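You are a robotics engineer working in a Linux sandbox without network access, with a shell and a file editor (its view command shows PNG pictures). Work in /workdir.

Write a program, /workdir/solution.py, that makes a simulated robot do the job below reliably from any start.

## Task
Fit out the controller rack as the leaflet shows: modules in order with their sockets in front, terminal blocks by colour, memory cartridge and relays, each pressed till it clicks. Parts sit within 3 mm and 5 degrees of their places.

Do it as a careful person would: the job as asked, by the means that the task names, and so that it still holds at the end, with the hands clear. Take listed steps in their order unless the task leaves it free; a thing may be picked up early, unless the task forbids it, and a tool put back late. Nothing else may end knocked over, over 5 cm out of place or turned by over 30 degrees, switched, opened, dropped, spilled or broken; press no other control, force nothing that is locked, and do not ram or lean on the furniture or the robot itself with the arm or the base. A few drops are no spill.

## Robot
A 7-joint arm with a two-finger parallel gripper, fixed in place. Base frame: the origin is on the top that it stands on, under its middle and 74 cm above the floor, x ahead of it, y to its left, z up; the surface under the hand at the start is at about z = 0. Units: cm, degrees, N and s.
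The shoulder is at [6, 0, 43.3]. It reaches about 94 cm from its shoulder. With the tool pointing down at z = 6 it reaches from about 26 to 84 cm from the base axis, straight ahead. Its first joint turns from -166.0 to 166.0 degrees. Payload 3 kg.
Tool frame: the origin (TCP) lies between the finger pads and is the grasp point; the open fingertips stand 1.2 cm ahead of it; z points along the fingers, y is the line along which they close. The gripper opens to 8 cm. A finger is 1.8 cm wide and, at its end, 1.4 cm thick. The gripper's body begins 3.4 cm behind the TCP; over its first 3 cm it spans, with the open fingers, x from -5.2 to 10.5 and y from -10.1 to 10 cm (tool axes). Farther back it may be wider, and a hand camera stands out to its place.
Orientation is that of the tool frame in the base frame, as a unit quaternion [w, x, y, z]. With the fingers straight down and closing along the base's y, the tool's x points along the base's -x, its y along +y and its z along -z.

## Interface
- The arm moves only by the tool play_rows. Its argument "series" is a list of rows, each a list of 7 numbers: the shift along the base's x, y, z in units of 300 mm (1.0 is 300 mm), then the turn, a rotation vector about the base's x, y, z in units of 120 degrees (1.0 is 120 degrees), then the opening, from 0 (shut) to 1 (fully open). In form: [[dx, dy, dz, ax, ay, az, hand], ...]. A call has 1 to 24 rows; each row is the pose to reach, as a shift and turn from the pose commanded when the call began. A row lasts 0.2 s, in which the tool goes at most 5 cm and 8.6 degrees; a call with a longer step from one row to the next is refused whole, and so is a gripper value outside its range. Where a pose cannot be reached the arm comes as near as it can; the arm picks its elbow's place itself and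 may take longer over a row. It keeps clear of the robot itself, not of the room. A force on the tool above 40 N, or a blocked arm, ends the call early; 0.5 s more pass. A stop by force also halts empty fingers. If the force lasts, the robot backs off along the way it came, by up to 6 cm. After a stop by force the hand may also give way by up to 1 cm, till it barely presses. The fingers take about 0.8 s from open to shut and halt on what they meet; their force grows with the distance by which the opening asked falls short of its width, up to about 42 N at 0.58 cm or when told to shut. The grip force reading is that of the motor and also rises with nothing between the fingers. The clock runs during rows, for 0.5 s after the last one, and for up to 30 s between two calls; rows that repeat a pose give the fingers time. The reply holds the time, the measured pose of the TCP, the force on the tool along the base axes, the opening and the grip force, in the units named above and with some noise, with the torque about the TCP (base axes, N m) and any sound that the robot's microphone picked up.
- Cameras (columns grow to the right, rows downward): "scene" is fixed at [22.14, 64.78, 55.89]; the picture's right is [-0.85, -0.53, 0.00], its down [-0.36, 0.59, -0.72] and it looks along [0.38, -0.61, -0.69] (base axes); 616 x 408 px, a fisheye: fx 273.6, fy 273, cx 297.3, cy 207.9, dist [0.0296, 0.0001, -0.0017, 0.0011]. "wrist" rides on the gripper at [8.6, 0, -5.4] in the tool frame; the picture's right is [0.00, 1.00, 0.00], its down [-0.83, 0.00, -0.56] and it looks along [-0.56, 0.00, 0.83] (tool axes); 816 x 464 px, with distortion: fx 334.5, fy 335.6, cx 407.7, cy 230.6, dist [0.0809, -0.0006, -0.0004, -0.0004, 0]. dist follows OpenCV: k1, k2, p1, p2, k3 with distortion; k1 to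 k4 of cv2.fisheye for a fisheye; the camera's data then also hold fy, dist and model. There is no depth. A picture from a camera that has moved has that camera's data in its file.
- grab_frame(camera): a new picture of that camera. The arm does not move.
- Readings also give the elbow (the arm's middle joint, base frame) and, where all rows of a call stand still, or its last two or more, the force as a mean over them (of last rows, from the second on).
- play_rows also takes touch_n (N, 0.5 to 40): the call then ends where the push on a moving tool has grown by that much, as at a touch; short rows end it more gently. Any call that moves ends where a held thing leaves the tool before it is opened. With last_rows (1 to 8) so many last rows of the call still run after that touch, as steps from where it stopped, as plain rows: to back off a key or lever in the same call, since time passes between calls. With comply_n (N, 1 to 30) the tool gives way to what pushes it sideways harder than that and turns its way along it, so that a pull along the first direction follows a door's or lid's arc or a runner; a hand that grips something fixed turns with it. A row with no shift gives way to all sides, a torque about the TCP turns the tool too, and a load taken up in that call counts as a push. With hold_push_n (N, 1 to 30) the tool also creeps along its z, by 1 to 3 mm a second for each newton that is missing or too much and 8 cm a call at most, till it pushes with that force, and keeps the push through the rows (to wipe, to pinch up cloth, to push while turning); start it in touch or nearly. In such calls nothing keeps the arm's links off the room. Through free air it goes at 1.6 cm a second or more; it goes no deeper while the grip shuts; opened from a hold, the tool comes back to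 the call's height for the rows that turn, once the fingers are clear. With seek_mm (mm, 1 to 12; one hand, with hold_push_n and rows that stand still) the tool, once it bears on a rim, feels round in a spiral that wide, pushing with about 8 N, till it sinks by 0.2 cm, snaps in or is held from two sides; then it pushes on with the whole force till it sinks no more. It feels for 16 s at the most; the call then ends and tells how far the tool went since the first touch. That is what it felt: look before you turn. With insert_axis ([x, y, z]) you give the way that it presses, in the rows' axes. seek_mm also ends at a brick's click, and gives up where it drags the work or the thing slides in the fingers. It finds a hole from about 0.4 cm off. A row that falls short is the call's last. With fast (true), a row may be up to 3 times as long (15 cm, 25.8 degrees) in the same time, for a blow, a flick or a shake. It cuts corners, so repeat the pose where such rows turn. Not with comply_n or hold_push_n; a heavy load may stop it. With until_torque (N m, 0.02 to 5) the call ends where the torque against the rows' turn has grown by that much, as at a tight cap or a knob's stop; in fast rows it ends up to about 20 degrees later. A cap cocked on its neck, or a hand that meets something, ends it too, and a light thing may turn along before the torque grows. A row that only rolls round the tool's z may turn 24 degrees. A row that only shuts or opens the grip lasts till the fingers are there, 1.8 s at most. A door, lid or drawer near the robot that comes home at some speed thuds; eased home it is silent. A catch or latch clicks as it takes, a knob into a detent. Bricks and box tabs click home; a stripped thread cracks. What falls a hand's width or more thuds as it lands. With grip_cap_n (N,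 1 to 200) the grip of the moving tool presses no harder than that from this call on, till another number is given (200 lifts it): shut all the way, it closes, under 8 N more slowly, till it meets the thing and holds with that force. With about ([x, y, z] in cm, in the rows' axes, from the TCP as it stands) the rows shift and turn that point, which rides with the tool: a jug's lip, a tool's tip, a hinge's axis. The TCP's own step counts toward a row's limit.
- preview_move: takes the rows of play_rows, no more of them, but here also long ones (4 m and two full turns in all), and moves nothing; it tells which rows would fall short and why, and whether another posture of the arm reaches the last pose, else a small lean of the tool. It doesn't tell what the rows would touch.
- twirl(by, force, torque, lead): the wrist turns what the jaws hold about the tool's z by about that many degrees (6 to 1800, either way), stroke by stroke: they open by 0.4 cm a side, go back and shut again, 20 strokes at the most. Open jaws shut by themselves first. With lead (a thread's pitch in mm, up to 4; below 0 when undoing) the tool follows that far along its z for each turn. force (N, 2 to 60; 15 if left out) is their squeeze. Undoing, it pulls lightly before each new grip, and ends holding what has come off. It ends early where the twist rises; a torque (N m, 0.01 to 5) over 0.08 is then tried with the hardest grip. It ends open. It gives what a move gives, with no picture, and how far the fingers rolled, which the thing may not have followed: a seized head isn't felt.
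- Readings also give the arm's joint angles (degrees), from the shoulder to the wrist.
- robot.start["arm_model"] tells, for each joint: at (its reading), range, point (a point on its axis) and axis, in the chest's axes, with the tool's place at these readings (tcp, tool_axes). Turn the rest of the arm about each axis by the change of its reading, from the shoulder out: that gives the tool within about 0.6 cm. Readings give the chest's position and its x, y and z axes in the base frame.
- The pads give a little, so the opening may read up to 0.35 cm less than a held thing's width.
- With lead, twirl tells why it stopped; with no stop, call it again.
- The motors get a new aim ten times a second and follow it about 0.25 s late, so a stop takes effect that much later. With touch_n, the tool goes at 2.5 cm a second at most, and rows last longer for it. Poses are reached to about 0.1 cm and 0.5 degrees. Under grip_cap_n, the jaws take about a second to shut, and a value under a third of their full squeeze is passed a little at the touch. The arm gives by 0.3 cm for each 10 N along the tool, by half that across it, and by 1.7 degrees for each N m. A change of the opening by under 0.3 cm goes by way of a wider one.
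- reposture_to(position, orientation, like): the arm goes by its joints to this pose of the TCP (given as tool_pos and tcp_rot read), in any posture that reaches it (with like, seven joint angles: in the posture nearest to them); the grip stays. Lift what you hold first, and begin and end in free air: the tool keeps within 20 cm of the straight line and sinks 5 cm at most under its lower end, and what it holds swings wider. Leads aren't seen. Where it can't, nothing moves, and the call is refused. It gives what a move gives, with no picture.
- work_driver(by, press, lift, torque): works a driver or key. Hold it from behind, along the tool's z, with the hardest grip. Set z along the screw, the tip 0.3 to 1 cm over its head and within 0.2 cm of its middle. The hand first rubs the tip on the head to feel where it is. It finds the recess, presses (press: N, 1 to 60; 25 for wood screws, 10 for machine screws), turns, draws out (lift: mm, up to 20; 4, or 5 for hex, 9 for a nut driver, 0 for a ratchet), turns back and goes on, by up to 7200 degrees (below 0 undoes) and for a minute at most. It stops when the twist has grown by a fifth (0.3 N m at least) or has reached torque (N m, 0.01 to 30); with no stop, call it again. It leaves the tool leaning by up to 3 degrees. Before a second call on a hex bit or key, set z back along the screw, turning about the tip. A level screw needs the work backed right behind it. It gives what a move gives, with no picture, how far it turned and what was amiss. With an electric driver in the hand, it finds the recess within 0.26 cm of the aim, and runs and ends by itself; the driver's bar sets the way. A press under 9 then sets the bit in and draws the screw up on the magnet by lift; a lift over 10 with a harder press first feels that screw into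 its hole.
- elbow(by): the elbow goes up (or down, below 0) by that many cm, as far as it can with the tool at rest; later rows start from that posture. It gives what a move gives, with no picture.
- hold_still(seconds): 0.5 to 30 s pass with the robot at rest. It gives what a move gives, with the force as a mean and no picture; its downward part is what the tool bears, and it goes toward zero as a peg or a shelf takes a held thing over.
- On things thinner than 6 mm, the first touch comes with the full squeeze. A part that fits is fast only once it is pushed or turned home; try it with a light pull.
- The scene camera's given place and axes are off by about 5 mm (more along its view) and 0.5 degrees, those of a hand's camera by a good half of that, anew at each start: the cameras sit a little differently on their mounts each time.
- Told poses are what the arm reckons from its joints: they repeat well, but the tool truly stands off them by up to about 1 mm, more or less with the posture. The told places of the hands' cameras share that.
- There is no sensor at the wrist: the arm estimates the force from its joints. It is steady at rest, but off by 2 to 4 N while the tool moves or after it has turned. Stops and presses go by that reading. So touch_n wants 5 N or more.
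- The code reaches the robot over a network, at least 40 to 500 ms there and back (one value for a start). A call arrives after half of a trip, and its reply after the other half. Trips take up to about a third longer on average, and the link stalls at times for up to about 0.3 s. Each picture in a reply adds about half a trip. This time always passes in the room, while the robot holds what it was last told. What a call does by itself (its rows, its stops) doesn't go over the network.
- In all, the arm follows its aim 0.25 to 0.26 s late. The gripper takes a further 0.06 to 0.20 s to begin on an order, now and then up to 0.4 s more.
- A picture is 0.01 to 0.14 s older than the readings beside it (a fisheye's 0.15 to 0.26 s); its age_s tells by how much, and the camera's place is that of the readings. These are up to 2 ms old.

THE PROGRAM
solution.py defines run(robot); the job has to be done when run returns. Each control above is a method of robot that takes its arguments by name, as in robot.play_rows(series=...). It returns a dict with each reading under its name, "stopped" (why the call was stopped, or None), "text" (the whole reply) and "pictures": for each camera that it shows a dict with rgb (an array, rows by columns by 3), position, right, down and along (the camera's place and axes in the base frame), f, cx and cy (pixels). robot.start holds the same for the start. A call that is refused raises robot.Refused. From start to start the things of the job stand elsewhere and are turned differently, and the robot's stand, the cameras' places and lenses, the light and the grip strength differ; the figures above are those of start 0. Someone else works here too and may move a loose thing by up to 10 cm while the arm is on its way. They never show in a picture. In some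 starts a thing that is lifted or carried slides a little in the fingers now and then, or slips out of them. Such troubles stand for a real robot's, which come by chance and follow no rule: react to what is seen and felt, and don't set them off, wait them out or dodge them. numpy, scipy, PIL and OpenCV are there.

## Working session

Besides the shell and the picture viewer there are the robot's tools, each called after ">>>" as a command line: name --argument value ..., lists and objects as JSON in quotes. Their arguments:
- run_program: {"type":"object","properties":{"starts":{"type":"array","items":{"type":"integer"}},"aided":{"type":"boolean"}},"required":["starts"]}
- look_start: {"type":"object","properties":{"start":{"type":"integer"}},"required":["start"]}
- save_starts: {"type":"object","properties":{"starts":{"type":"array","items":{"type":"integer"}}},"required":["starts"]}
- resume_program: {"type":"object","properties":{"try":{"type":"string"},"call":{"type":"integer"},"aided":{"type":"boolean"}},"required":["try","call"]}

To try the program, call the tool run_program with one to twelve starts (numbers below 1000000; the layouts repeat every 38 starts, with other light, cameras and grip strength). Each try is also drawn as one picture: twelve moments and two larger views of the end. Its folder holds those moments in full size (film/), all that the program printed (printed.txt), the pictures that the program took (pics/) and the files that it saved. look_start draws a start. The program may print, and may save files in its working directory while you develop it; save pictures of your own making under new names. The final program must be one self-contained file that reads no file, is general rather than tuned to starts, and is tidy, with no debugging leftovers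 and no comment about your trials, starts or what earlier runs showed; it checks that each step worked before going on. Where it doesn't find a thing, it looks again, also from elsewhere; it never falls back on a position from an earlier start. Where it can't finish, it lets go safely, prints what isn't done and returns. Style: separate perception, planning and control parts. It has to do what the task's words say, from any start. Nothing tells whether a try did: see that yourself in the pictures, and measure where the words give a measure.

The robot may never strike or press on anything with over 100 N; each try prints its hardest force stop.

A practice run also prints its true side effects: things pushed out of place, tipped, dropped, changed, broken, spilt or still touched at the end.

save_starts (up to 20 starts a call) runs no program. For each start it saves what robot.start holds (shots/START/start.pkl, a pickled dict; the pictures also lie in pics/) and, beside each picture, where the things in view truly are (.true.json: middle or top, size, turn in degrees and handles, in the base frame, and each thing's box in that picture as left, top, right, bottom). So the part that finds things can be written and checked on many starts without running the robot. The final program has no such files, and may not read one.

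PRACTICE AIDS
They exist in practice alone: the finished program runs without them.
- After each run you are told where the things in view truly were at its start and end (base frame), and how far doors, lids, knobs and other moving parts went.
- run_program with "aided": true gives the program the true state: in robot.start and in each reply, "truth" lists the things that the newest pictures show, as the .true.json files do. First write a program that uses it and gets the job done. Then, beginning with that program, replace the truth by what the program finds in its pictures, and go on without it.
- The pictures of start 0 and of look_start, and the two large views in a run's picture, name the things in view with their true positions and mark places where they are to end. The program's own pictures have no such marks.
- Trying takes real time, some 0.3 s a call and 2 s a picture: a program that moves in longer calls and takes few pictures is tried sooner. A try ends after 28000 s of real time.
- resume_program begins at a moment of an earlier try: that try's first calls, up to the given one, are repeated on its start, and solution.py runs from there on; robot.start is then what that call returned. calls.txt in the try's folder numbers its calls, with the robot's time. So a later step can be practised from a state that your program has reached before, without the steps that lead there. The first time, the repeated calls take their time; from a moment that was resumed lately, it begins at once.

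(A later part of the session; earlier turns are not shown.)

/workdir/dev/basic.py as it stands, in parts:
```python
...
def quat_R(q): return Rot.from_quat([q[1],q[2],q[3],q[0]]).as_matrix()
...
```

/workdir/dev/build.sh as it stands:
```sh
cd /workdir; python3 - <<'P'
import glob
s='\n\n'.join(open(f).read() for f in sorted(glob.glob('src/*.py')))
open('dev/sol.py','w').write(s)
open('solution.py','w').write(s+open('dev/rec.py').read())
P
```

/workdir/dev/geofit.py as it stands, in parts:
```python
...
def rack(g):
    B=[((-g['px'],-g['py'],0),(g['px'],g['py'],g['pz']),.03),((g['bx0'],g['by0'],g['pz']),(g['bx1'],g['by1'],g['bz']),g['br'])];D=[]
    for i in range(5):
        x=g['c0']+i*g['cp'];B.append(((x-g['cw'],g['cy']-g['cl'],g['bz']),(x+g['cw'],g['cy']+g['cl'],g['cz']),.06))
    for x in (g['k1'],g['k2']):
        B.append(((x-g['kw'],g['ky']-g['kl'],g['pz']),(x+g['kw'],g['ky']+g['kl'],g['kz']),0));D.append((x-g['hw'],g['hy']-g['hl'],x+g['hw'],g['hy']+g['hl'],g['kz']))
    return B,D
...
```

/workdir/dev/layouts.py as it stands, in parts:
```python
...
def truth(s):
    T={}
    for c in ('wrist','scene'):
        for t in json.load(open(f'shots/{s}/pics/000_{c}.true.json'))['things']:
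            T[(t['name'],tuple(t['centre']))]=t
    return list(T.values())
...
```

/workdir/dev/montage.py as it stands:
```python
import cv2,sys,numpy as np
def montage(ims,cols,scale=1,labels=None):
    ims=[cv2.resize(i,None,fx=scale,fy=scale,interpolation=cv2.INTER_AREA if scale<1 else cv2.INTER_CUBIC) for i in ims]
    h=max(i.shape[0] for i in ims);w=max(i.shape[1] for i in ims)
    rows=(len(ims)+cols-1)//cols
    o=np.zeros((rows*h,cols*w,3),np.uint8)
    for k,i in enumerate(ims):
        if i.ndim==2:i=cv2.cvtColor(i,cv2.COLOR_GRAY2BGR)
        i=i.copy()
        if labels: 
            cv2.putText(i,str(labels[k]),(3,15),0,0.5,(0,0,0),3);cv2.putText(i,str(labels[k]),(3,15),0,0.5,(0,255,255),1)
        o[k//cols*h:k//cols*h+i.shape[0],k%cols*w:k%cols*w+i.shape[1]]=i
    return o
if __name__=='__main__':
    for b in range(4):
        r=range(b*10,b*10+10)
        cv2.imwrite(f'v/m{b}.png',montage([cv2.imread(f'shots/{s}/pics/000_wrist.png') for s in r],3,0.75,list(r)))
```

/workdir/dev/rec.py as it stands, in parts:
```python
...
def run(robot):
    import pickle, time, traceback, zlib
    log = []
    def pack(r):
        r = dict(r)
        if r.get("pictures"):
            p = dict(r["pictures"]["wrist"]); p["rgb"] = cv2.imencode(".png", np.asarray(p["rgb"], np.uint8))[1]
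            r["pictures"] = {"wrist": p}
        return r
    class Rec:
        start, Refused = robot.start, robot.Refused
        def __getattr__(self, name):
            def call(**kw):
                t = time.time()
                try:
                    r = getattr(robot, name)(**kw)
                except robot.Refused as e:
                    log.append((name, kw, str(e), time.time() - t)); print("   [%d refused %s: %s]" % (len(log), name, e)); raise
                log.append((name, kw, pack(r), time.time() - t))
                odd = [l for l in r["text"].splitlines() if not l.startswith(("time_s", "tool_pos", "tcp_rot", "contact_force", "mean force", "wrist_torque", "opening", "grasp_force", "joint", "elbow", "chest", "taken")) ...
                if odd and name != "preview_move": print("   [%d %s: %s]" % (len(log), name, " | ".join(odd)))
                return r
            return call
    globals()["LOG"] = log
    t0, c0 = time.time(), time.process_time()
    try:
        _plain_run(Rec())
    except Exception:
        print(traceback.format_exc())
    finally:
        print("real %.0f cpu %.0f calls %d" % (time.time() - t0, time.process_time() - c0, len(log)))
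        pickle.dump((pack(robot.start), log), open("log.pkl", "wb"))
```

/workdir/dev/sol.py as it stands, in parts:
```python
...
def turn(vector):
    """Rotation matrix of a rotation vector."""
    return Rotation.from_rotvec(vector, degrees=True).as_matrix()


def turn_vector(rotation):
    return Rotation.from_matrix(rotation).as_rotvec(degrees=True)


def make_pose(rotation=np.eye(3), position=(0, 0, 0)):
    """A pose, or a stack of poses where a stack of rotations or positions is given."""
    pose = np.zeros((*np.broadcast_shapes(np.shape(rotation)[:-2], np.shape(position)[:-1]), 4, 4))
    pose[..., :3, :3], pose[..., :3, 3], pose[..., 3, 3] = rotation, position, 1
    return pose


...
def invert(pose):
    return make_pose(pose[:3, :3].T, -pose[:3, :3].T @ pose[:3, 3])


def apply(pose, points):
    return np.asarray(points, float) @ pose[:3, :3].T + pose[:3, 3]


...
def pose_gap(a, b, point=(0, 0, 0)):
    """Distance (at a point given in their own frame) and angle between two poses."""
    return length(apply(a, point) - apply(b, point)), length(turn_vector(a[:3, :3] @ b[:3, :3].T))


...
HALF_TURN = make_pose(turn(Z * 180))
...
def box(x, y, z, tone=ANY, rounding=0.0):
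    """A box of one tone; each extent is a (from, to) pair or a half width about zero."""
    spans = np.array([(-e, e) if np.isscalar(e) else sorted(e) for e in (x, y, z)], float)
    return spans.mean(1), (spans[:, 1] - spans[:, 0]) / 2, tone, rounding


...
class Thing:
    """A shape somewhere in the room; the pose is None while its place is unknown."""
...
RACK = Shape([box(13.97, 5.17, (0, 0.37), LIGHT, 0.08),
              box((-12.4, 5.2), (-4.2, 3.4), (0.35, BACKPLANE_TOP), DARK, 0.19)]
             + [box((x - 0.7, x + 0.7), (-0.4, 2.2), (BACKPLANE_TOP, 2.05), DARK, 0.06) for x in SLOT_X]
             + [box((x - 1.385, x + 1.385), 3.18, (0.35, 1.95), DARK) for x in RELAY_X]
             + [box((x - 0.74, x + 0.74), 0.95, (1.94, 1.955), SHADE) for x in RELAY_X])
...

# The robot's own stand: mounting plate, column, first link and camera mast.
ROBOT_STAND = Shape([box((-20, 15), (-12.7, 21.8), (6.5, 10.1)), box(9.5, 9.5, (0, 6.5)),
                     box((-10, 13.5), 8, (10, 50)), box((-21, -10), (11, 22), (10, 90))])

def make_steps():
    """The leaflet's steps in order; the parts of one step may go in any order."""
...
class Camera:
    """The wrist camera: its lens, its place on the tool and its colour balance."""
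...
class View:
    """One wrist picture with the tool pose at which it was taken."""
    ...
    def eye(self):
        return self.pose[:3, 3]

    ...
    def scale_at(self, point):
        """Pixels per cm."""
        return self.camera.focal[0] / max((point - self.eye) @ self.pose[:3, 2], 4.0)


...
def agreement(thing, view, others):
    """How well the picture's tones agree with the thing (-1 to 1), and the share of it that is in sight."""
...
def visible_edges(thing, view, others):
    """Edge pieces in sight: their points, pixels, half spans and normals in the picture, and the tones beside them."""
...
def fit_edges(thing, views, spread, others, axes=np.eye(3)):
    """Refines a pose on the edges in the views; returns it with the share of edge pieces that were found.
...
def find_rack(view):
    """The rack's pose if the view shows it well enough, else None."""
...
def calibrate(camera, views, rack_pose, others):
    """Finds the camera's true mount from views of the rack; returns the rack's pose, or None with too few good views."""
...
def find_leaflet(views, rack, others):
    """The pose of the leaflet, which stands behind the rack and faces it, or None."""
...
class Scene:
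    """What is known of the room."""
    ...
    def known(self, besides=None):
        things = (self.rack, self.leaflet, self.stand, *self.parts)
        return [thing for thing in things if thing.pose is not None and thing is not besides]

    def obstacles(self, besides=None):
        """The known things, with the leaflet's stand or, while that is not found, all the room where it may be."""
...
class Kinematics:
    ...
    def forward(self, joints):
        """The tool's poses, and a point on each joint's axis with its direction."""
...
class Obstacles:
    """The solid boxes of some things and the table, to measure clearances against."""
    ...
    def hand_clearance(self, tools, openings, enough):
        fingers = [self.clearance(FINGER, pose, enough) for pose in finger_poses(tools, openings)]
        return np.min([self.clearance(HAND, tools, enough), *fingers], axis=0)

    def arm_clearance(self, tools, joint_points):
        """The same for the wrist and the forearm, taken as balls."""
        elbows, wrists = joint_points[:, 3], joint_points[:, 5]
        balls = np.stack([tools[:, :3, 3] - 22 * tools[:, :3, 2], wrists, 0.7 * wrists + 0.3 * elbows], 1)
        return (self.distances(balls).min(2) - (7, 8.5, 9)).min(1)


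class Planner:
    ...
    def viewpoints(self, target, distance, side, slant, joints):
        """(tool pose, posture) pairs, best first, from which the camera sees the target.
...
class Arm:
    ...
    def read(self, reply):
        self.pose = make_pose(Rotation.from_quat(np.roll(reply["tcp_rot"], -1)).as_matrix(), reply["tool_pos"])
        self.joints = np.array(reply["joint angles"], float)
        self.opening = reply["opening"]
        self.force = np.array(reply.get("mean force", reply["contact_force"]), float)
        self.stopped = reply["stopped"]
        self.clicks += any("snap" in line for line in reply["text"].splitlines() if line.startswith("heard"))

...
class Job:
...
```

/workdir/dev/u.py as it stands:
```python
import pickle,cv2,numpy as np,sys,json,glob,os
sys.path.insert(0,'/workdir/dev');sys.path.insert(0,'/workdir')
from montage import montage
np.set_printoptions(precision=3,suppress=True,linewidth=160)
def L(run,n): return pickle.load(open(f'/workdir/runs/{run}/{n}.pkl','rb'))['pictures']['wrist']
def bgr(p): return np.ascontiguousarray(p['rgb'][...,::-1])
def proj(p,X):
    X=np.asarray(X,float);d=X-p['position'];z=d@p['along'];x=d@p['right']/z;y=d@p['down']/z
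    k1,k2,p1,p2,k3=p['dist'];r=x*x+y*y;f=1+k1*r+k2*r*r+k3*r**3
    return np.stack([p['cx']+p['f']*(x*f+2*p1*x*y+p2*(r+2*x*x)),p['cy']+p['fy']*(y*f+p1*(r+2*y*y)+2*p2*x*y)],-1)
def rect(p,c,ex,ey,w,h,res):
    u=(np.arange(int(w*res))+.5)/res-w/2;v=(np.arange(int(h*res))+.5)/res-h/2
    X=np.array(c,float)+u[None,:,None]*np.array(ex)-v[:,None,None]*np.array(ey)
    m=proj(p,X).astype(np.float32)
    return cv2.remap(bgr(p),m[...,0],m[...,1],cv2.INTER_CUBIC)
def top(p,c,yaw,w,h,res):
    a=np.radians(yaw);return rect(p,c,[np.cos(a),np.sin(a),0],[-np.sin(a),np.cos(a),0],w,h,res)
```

```bash
cd /workdir; python3 - <<'EOF'
s=open('dev/rec.py').read()
s=s.replace('''    log = []
''','''    log = []
    out = open("debug.txt", "w")
    def note(*a):
        __import__("builtins").print(*a, file=out, flush=True)
    def both(*a):
        note("#", *a); __import__("builtins").print(*a)
    globals()["note"], globals()["print"] = note, both
    np.set_printoptions(precision=2, suppress=True, linewidth=200)
''').replace('print("   [','note("   [').replace('print("real','note("real')
open('dev/rec.py','w').write(s)
s=open('dev/build.sh').read()
s=s.replace("open('dev/sol.py','w').write(s)","open('dev/sol.py','w').write(s+'\\n\\ndef note(*a): pass\\n')")
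open('dev/build.sh','w').write(s)
EOF
cat >> dev/u.py <<'EOF'
def unpack(r):
    if isinstance(r,dict) and r.get('pictures'):
        r=dict(r);p=dict(r['pictures']['wrist']);p['rgb']=cv2.imdecode(p['rgb'],1);r['pictures']={'wrist':p}
    return r
def load(run):
    st,log=pickle.load(open(f'/workdir/runs/{run}/log.pkl','rb'))
    return unpack(st),[(n,k,unpack(r),t) for n,k,r,t in log]
def shots(run):
    """(picture, tool, opening, call number) of each picture"""
    from basic import quat_R
    st,log=load(run);out=[];s=st
    def pose(s):
        T=np.eye(4);T[:3,:3]=quat_R(s['tcp_rot']);T[:3,3]=s['tool_pos'];return T
    out.append((st['pictures']['wrist'],pose(st),st['opening'],0))
    for i,(n,k,r,t) in enumerate(log):
        if isinstance(r,str): continue
        if 'tool_pos' in r: s=r
        if r.get('pictures'): out.append((r['pictures']['wrist'],pose(s),s['opening'],i+1))
    return out
EOF
sh dev/build.sh
cat > dev/t3.py <<'EOF'
from u import *
from sol import *
st,log=load('008_start15'); print([(n,round(t,1),r.get('time_s')) for n,k,r,t in log])
st,log=load('008_start8')
class R: start=st
j=Job(R); v=View(j.camera,st['pictures']['wrist'],j.arm.pose,8); j.scene.rack.pose=r=find_rack(v)
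vp=j.planner.viewpoints(apply(r,(0,7,0)),46,r[:3,1],3,j.arm.joints)
ob=Obstacles(j.scene.obstacles())
q=np.linspace(j.arm.joints,vp[0][1],20); tools,pts,_=j.kinematics.forward(q)
print(np.column_stack([tools[:,:3,3],ob.hand_clearance(tools,8,2),ob.arm_clearance(tools,pts),pts[:,5],pts[:,3]]).round(1))
ims=[bgr(s[0]) for n in (18,23) for s in shots(f'008_start{n}')[-5:-1]]
cv2.imwrite('v/a.png',montage(ims,2,1.0))
EOF
python3 dev/t3.py
```

```text
[('reposture_to', 1.1, 2.5), ('hold_still', 0.6, 4.0), ('grab_frame', 1.6, None), ('reposture_to', 1.1, 7.2), ('hold_still', 1.4, 8.8), ('grab_frame', 1.5, None), ('reposture_to', 1.5, 12.2), ('hold_still', 0.7, 13.8), ('grab_frame', 1.9, None), ('reposture_to', 1.0, 16.9), ('hold_still', 0.7, 18.5), ('grab_frame', 1.3, None), ('reposture_to', 1.7, 22.0), ('hold_still', 0.8, 23.5), ('grab_frame', 1.9, None), ('reposture_to', 4.0, 32.2), ('hold_still', 2.1, 33.7), ('grab_frame', 1.3, None)]
[[ -8.7  32.5  24.1  -0.1  -9.  -11.9  24.2  44.8 -16.5  -9.   65.2]
 [ -9.5  33.3  26.1   0.3  -9.  -12.   24.8  46.8 -15.1  -8.9  66.6]
 [-10.   34.2  28.1   1.4  -9.  -12.   25.4  48.7 -13.6  -8.8  67.9]
 [-10.2  35.1  30.    2.   -9.  -11.7  26.1  50.6 -12.2  -8.6  69.1]
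 [-10.1  36.   31.8   2.   -9.  -11.2  26.8  52.3 -10.7  -8.2  70.2]
 [ -9.7  36.9  33.5   2.   -9.  -10.5  27.5  54.   -9.1  -7.7  71.2]
 [ -9.   37.9  35.1   2.   -8.   -9.7  28.4  55.4  -7.6  -7.2  72.1]
 [ -8.1  38.9  36.4   2.   -6.9  -8.6  29.2  56.7  -6.1  -6.5  72.9]
 [ -6.9  39.9  37.6   2.   -5.6  -7.4  30.1  57.8  -4.7  -5.7  73.6]
 [ -5.4  41.   38.5   2.   -4.2  -6.   31.1  58.7  -3.3  -4.9  74.2]
 [ -3.8  42.1  39.3   2.   -2.7  -4.5  32.1  59.4  -1.9  -3.9  74.8]
 [ -1.9  43.2  39.7   2.   -1.3  -3.   33.2  59.9  -0.6  -2.9  75.2]
 [  0.2  44.2  40.    2.    0.4  -1.3  34.3  60.1   0.7  -1.8  75.5]
 [  2.4  45.2  40.1   2.    2.1   0.4  35.4  60.2   1.8  -0.7  75.7]
 [  4.7  46.2  39.9   2.    3.9   2.1  36.4  60.    2.9   0.5  75.8]
 [  7.2  47.1  39.6   2.    5.7   3.9  37.5  59.7   3.9   1.7  75.9]
 [  9.8  47.9  39.2   2.    7.5   5.7  38.5  59.2   4.8   2.9  75.8]
 [ 12.5  48.6  38.6   2.    9.3   7.5  39.5  58.5   5.6   4.2  75.7]
 [ 15.3  49.2  38.    2.   11.    9.3  40.4  57.8   6.2   5.5  75.5]
 [ 18.1  49.7  37.3   2.   12.7  11.2  41.2  56.9   6.8   6.7  75.3]]
```

View /workdir/v/a.png

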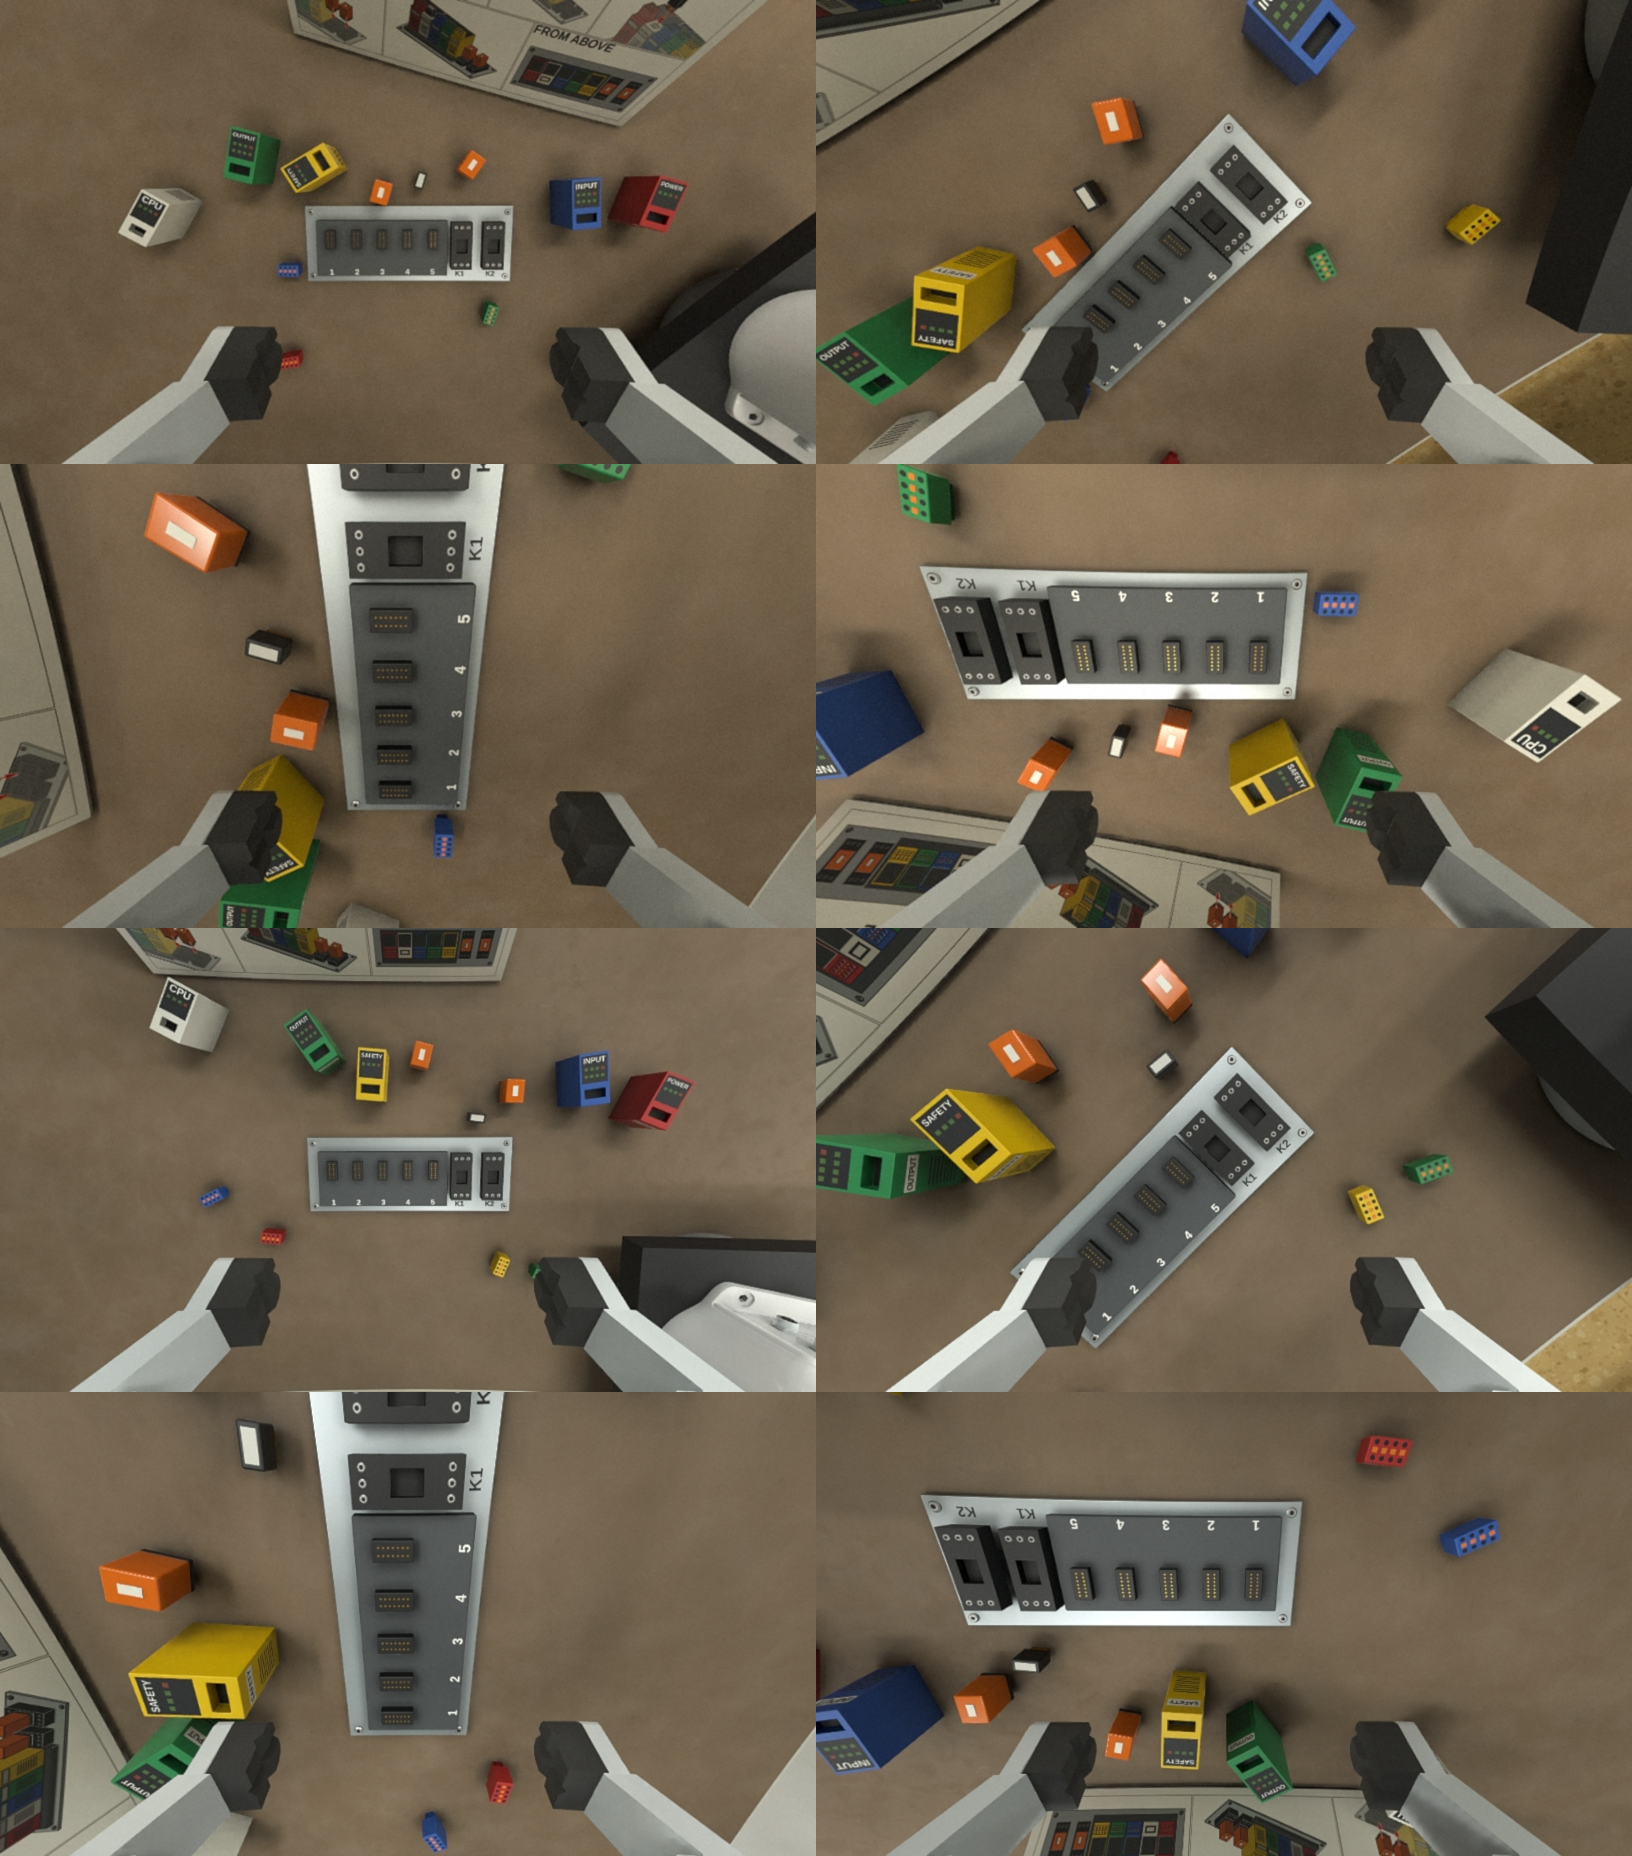

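```bash
cd /workdir; ls runs/008_start8/film runs/008_start18/film; python3 -c "
import cv2
a=cv2.imread('runs/008_start8/film.png');b=cv2.imread('runs/008_start18/film.png');print(a.shape,b.shape)
import numpy as np
cv2.imwrite('v/a.png',cv2.resize(np.vstack([a[-a.shape[0]//2:],b]),None,fx=0.75,fy=0.75,interpolation=cv2.INTER_AREA))"
```

```text
runs/008_start18/film:
00_0s.png
01_0s.png
02_6s.png
03_6s.png
04_6s.png
05_12s.png
06_12s.png
07_17s.png
08_17s.png
09_17s.png
10_19s.png
11_19s.png

runs/008_start8/film:
00_0s.png
01_0s.png
02_0s.png
03_0s.png
04_0s.png
05_0s.png
06_0s.png
07_0s.png
08_0s.png
09_0s.png
10_0s.png
11_0s.png
(1000, 1280, 3) (1000, 1280, 3)
```

View /workdir/v/a.png

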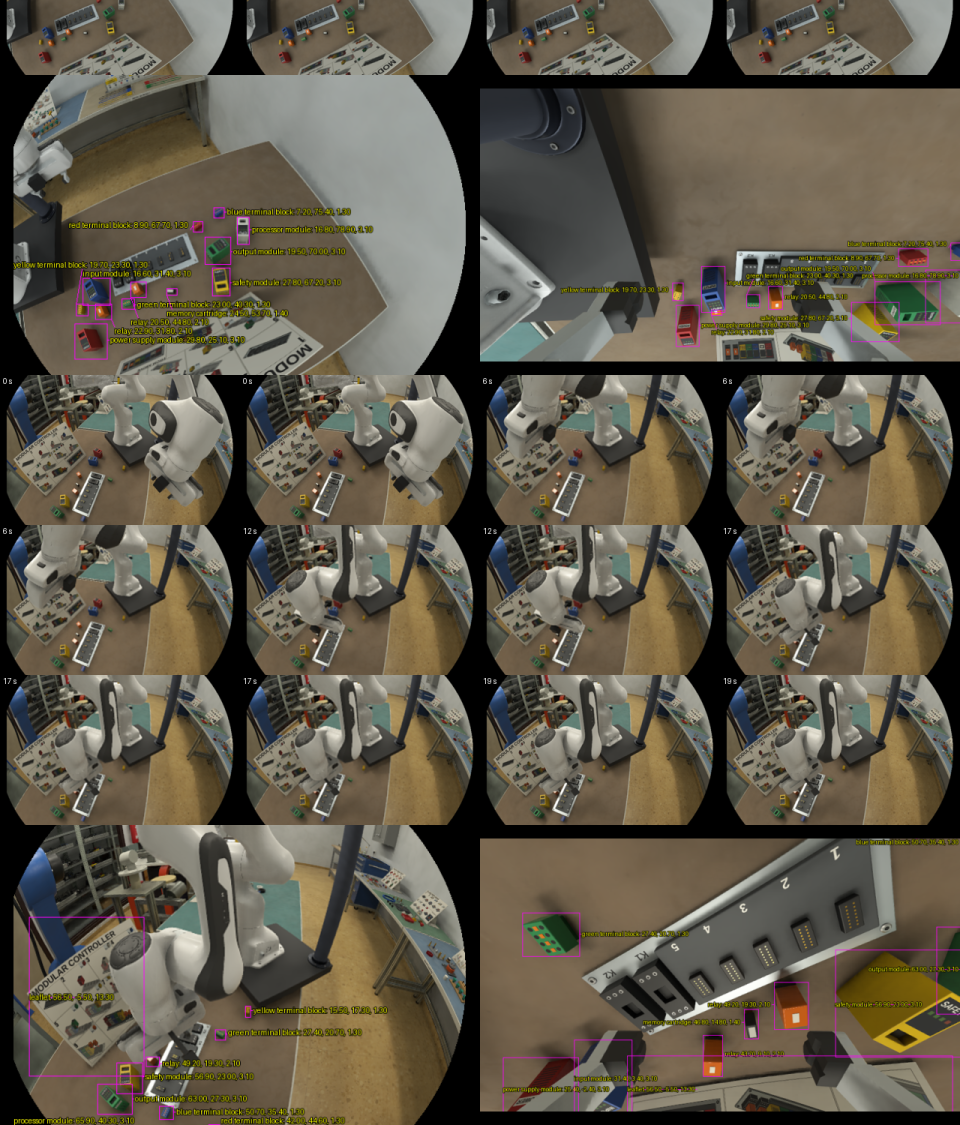

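```bash
cd /workdir; python3 - <<'EOF'
s=open('src/a_models.py').read()
s=s.replace('''mounting plate, column, first link and camera mast.''','''mounting plate, column and first link.''')
s=s.replace('''box(9.5, 9.5, (0, 6.5)),
                     box((-10, 13.5), 8, (10, 50)), box((-21, -10), (11, 22), (10, 90))])''','''box(9.5, 9.5, (0, 6.5)), box((-10, 13.5), 8, (10, 50))])''')
open('src/a_models.py','w').write(s)
EOF
sh dev/build.sh
cat > dev/t4.py <<'EOF'
# statistics of agreement / support at the true poses, and of the calibration
from u import *
from sol import *
from layouts import truth
import time
rows=[]
for s in (6,10,12,15,17,26,30,32,34,18,23):
    S=shots(f'008_start{s}'); cam=Camera(*S[0][:3]); V=[View(cam,*x[:3]) for x in S]
    parts=[p for st in make_steps() for p in st]; sc=Scene(cam,parts)
    sc.rack.pose=find_rack(V[-5]); sc.leaflet.pose=find_leaflet(V[-5:-4],sc.rack,sc.known())
    T=[t for t in truth(s) if t['name']!='leaflet']
    for p in parts:
        for t in T:
            if p.name.startswith(t['name']): p.pose=make_pose(turn(Z*t['yaw']),(*t['centre'][:2],0)); T.remove(t); break
    t0=time.time(); r=calibrate(cam,V,sc.rack.pose,sc.known(sc.rack)); sc.rack.pose=r; m=invert(cam.told_mount)@cam.mount
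    res=[]
    for v in V[-5:]:
        f,sup=fit_edges(sc.rack,[v],(.1,.1,.1,0,0,.3),sc.known(sc.rack)); res.append((f[:3,3]-r[:3,3]))
    print(s,'%.1fs'%(time.time()-t0),r[:3,3],'mount',m[:3,3],turn_vector(m[:3,:3]),'res',np.abs(res).max(0))
    for k,v in enumerate(V):
        for p in parts:
            if p.pose is None: continue
            a,seen=agreement(p,v,sc.known(p))
            if seen<0.6: continue
            f,sup=fit_edges(p,[v],(.2,.2,0,0,0,3),sc.known(p)); a,seen=agreement(Thing(p.shape,f),v,sc.known(p))
            b,_=agreement(Thing(p.shape,f@HALF_TURN),v,sc.known(p))
            rows.append((p.name[:9],s,k,v.scale_at(p.middle),seen,a,a-b,sup,*pose_gap(f,p.pose)))
for n in sorted(set(r[0] for r in rows)):
    R=np.array([r[3:] for r in rows if r[0]==n])
    print(n.ljust(10),len(R),'agree',np.percentile(R[:,2],[0,10,50]),'flip',np.percentile(R[:,3],[0,10,50]),'sup',np.percentile(R[:,4],[0,10,50]),'d',np.percentile(R[:,5],[50,90,100]),'ang',np.percentile(R[:,6],[50,90,100]).round(1))
EOF
python3 dev/t4.py
```

```text
6 0.4s [48.807 14.885  0.005] mount [-0.263  0.123  0.105] [ 0.148  0.128 -0.305] res [0.032 0.027 0.032]
10 0.4s [24.001 49.969  0.006] mount [0.206 0.096 0.076] [-0.128  0.14  -0.172] res [0.053 0.02  0.022]
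12 0.3s [24.012 40.002 -0.004] mount [-0.263 -0.31   0.203] [-0.171 -0.176 -0.086] res [0.058 0.021 0.02 ]
15 0.4s [39.849 36.088  0.164] mount [-0.452 -0.138  0.252] [-0.131  0.118 -0.713] res [0.311 0.194 0.078]
17 0.4s [24.057 39.969  0.005] mount [ 0.004 -0.145  0.23 ] [-0.286 -0.034 -0.014] res [0.029 0.021 0.018]
26 0.3s [23.989 50.018  0.007] mount [-0.066  0.155  0.082] [-0.079  0.016 -0.261] res [0.021 0.042 0.025]
30 0.4s [24.082 49.9    0.01 ] mount [-0.028  0.196  0.196] [-0.314  0.281 -0.847] res [0.251 0.133 0.064]
32 0.4s [24.047 49.977  0.   ] mount [ 0.097  0.059 -0.14 ] [-0.014  0.182 -0.242] res [0.035 0.045 0.025]
34 0.4s [45.27  11.299  0.018] mount [0.396 0.132 0.502] [ 0.11   0.213 -0.172] res [0.085 0.025 0.032]
18 0.4s [41.696 21.967  0.009] mount [-0.198  0.3    0.396] [ 0.288 -0.059 -0.201] res [0.007 0.036 0.018]
23 0.3s [ 40.    -19.004   0.009] mount [-0.032 -0.023 -0.157] [-0.011 -0.027 -0.006] res [0.029 0.016 0.029]
blue term  45 agree [0.123 0.512 0.618] flip [0. 0. 0.] sup [0.438 0.788 0.885] d [0.079 0.368 0.479] ang [0.5 1.2 1.7]
green ter  31 agree [-0.042  0.36   0.643] flip [0. 0. 0.] sup [0.608 0.771 0.877] d [0.072 0.406 0.459] ang [0.4 0.8 1. ]
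input mod  37 agree [0.525 0.607 0.738] flip [0.001 0.064 0.273] sup [0.778 0.86  0.941] d [0.063 0.345 0.527] ang [0.5 1.  1.5]
memory ca  67 agree [0.373 0.475 0.642] flip [0. 0. 0.] sup [0.385 0.705 0.852] d [0.072 0.148 0.667] ang [0.4 1.2 2.4]
output mo  52 agree [0.439 0.728 0.825] flip [0.004 0.146 0.273] sup [0.539 0.808 0.905] d [0.075 0.363 0.62 ] ang [0.5 0.9 1.7]
power sup  27 agree [0.474 0.561 0.7  ] flip [-0.059  0.062  0.221] sup [0.566 0.812 0.939] d [0.086 0.317 0.648] ang [0.5 1.  1.2]
processor  34 agree [0.336 0.7   0.793] flip [-0.051  0.094  0.152] sup [0.468 0.82  0.934] d [0.106 0.324 0.651] ang [0.4 1.  2.1]
red termi  45 agree [0.086 0.506 0.781] flip [0. 0. 0.] sup [0.437 0.796 0.894] d [0.072 0.293 0.549] ang [0.5 1.  1.2]
relay K1   67 agree [0.285 0.521 0.765] flip [0. 0. 0.] sup [0.444 0.809 0.893] d [0.084 0.184 0.561] ang [0.5 1.  1.5]
relay K2   59 agree [0.474 0.525 0.731] flip [0. 0. 0.] sup [0.467 0.765 0.889] d [0.063 0.214 0.463] ang [0.5 1.2 1.9]
safety mo  61 agree [0.334 0.527 0.715] flip [0.026 0.134 0.198] sup [0.603 0.792 0.933] d [0.066 0.168 0.59 ] ang [0.4 1.1 1.9]
yellow te  44 agree [0.33  0.41  0.671] flip [0. 0. 0.] sup [0.562 0.772 0.89 ] d [0.064 0.334 0.543] ang [0.5 1.3 1.7]
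```

```bash
cd /workdir; cat > dev/t5.py <<'EOF'
from u import *
from sol import *
def draw(v,things,z=1,col=(0,255,255)):
    im=cv2.resize(np.clip(v.image[...,::-1],0,255).astype(np.uint8),None,fx=z,fy=z,interpolation=cv2.INTER_CUBIC)
    for t in things:
        e=visible_edges(t,v,[o for o in things if o is not t])
        if e is None: continue
        for p,a in zip(e[1],e[2]): cv2.line(im,tuple((((p-a*.6)+.5)*z*16-8).astype(int).tolist()),tuple((((p+a*.6)+.5)*z*16-8).astype(int).tolist()),col,1,cv2.LINE_AA,4)
    return im
if __name__=='__main__':
  for s in (15,30,34):
    S=shots(f'008_start{s}'); cam=Camera(*S[0][:3]); V=[View(cam,*x[:3]) for x in S]
    r=find_rack(V[-5]); others=[Thing(ROBOT_STAND,np.eye(4))]; print(s,r[:3,3])
    for view in V:
        pose, s0 = fit_edges(Thing(RACK, r), [view], (0.45, 0.45, 0.2, 0, 0, 0.5), others)
        pose, support = fit_edges(Thing(RACK, pose), [view], (0.15, 0.15, 0.3, 0.6, 0.6, 0.4), others)
        f=find_rack(view)
        print('  ',pose[:3,3],turn_vector(pose[:3,:3]@r[:3,:3].T),'%.2f %.2f'%(s0,support),np.array(agreement(Thing(RACK, pose), view, others)),None if f is None else f[:2,3])
EOF
python3 dev/t5.py
```

```text
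15 [39.5   35.883  0.   ]
   [39.731 36.694  0.385] [-0.12   0.12   0.135] 0.78 0.68 [0.755 0.07 ] None
   [39.643 36.357  0.498] [0.116 0.067 0.082] 0.99 0.99 [0.819 1.   ] [39.643 36.358]
   [39.502 35.882  0.52 ] [0.024 0.173 0.01 ] 0.98 0.98 [0.823 1.   ] [39.5   35.883]
   [39.511 36.189  0.47 ] [0.278 0.078 0.065] 0.97 0.97 [0.834 0.966] [39.511 36.189]
   [39.822 36.534  0.454] [ 0.195 -0.129  0.013] 0.98 0.98 [0.849 0.837] [39.822 36.534]
   [40.513 36.346  0.402] [ 0.143 -0.185 -0.042] 0.97 0.97 [0.793 1.   ] [40.513 36.345]
   [39.179 35.832  0.365] [-0.178 -0.102  0.017] 0.60 0.59 [0.683 0.882] [40.609 35.856]
30 [24.777 50.084  0.   ]
   [24.777 50.084  0.   ] [0. 0. 0.] 0.00 0.00 [0. 0.] None
   [24.209 49.667  0.178] [ 0.237  0.125 -0.032] 0.64 0.65 [0.635 1.   ] [23.328 49.641]
   [24.778 50.086  0.181] [-0.148 -0.111  0.011] 0.98 0.99 [0.77 1.  ] [24.777 50.084]
   [24.597 49.825  0.056] [-0.217 -0.131  0.029] 0.97 0.98 [0.818 0.98 ] [24.596 49.826]
   [24.081 49.503  0.041] [-0.228  0.245  0.056] 0.99 0.99 [0.837 0.814] [24.081 49.503]
   [24.597 49.953  0.026] [0.179 0.143 0.106] 0.54 0.54 [0.335 1.   ] [23.413 49.95 ]
   [24.816 50.221 -0.002] [0.331 0.129 0.088] 0.43 0.46 [0.404 0.981] [23.479 50.214]
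34 [45.86  11.607  0.   ]
   [45.017 10.969  0.109] [ 0.432 -0.082 -0.158] 0.87 0.88 [0.837 0.384] None
   [45.343 10.678  0.448] [-0.434 -0.201 -0.175] 0.96 0.96 [0.683 1.   ] [45.342 10.678]
   [45.862 11.607  0.54 ] [-0.013  0.134  0.006] 0.96 0.96 [0.793 1.   ] [45.86  11.607]
   [45.721 10.931  0.527] [ 0.194 -0.008  0.056] 0.97 0.97 [0.82  0.983] [45.72  10.931]
   [45.371 10.768  0.425] [-0.04  -0.181 -0.1  ] 0.95 0.95 [0.808 0.831] [45.371 10.768]
   [44.716 11.165  0.442] [-0.12  -0.357  0.028] 0.60 0.90 [0.735 1.   ] [44.719 11.17 ]
   [44.805 11.648  0.371] [-0.209  0.117 -0.101] 0.94 0.97 [0.759 0.806] [44.804 11.647]
```

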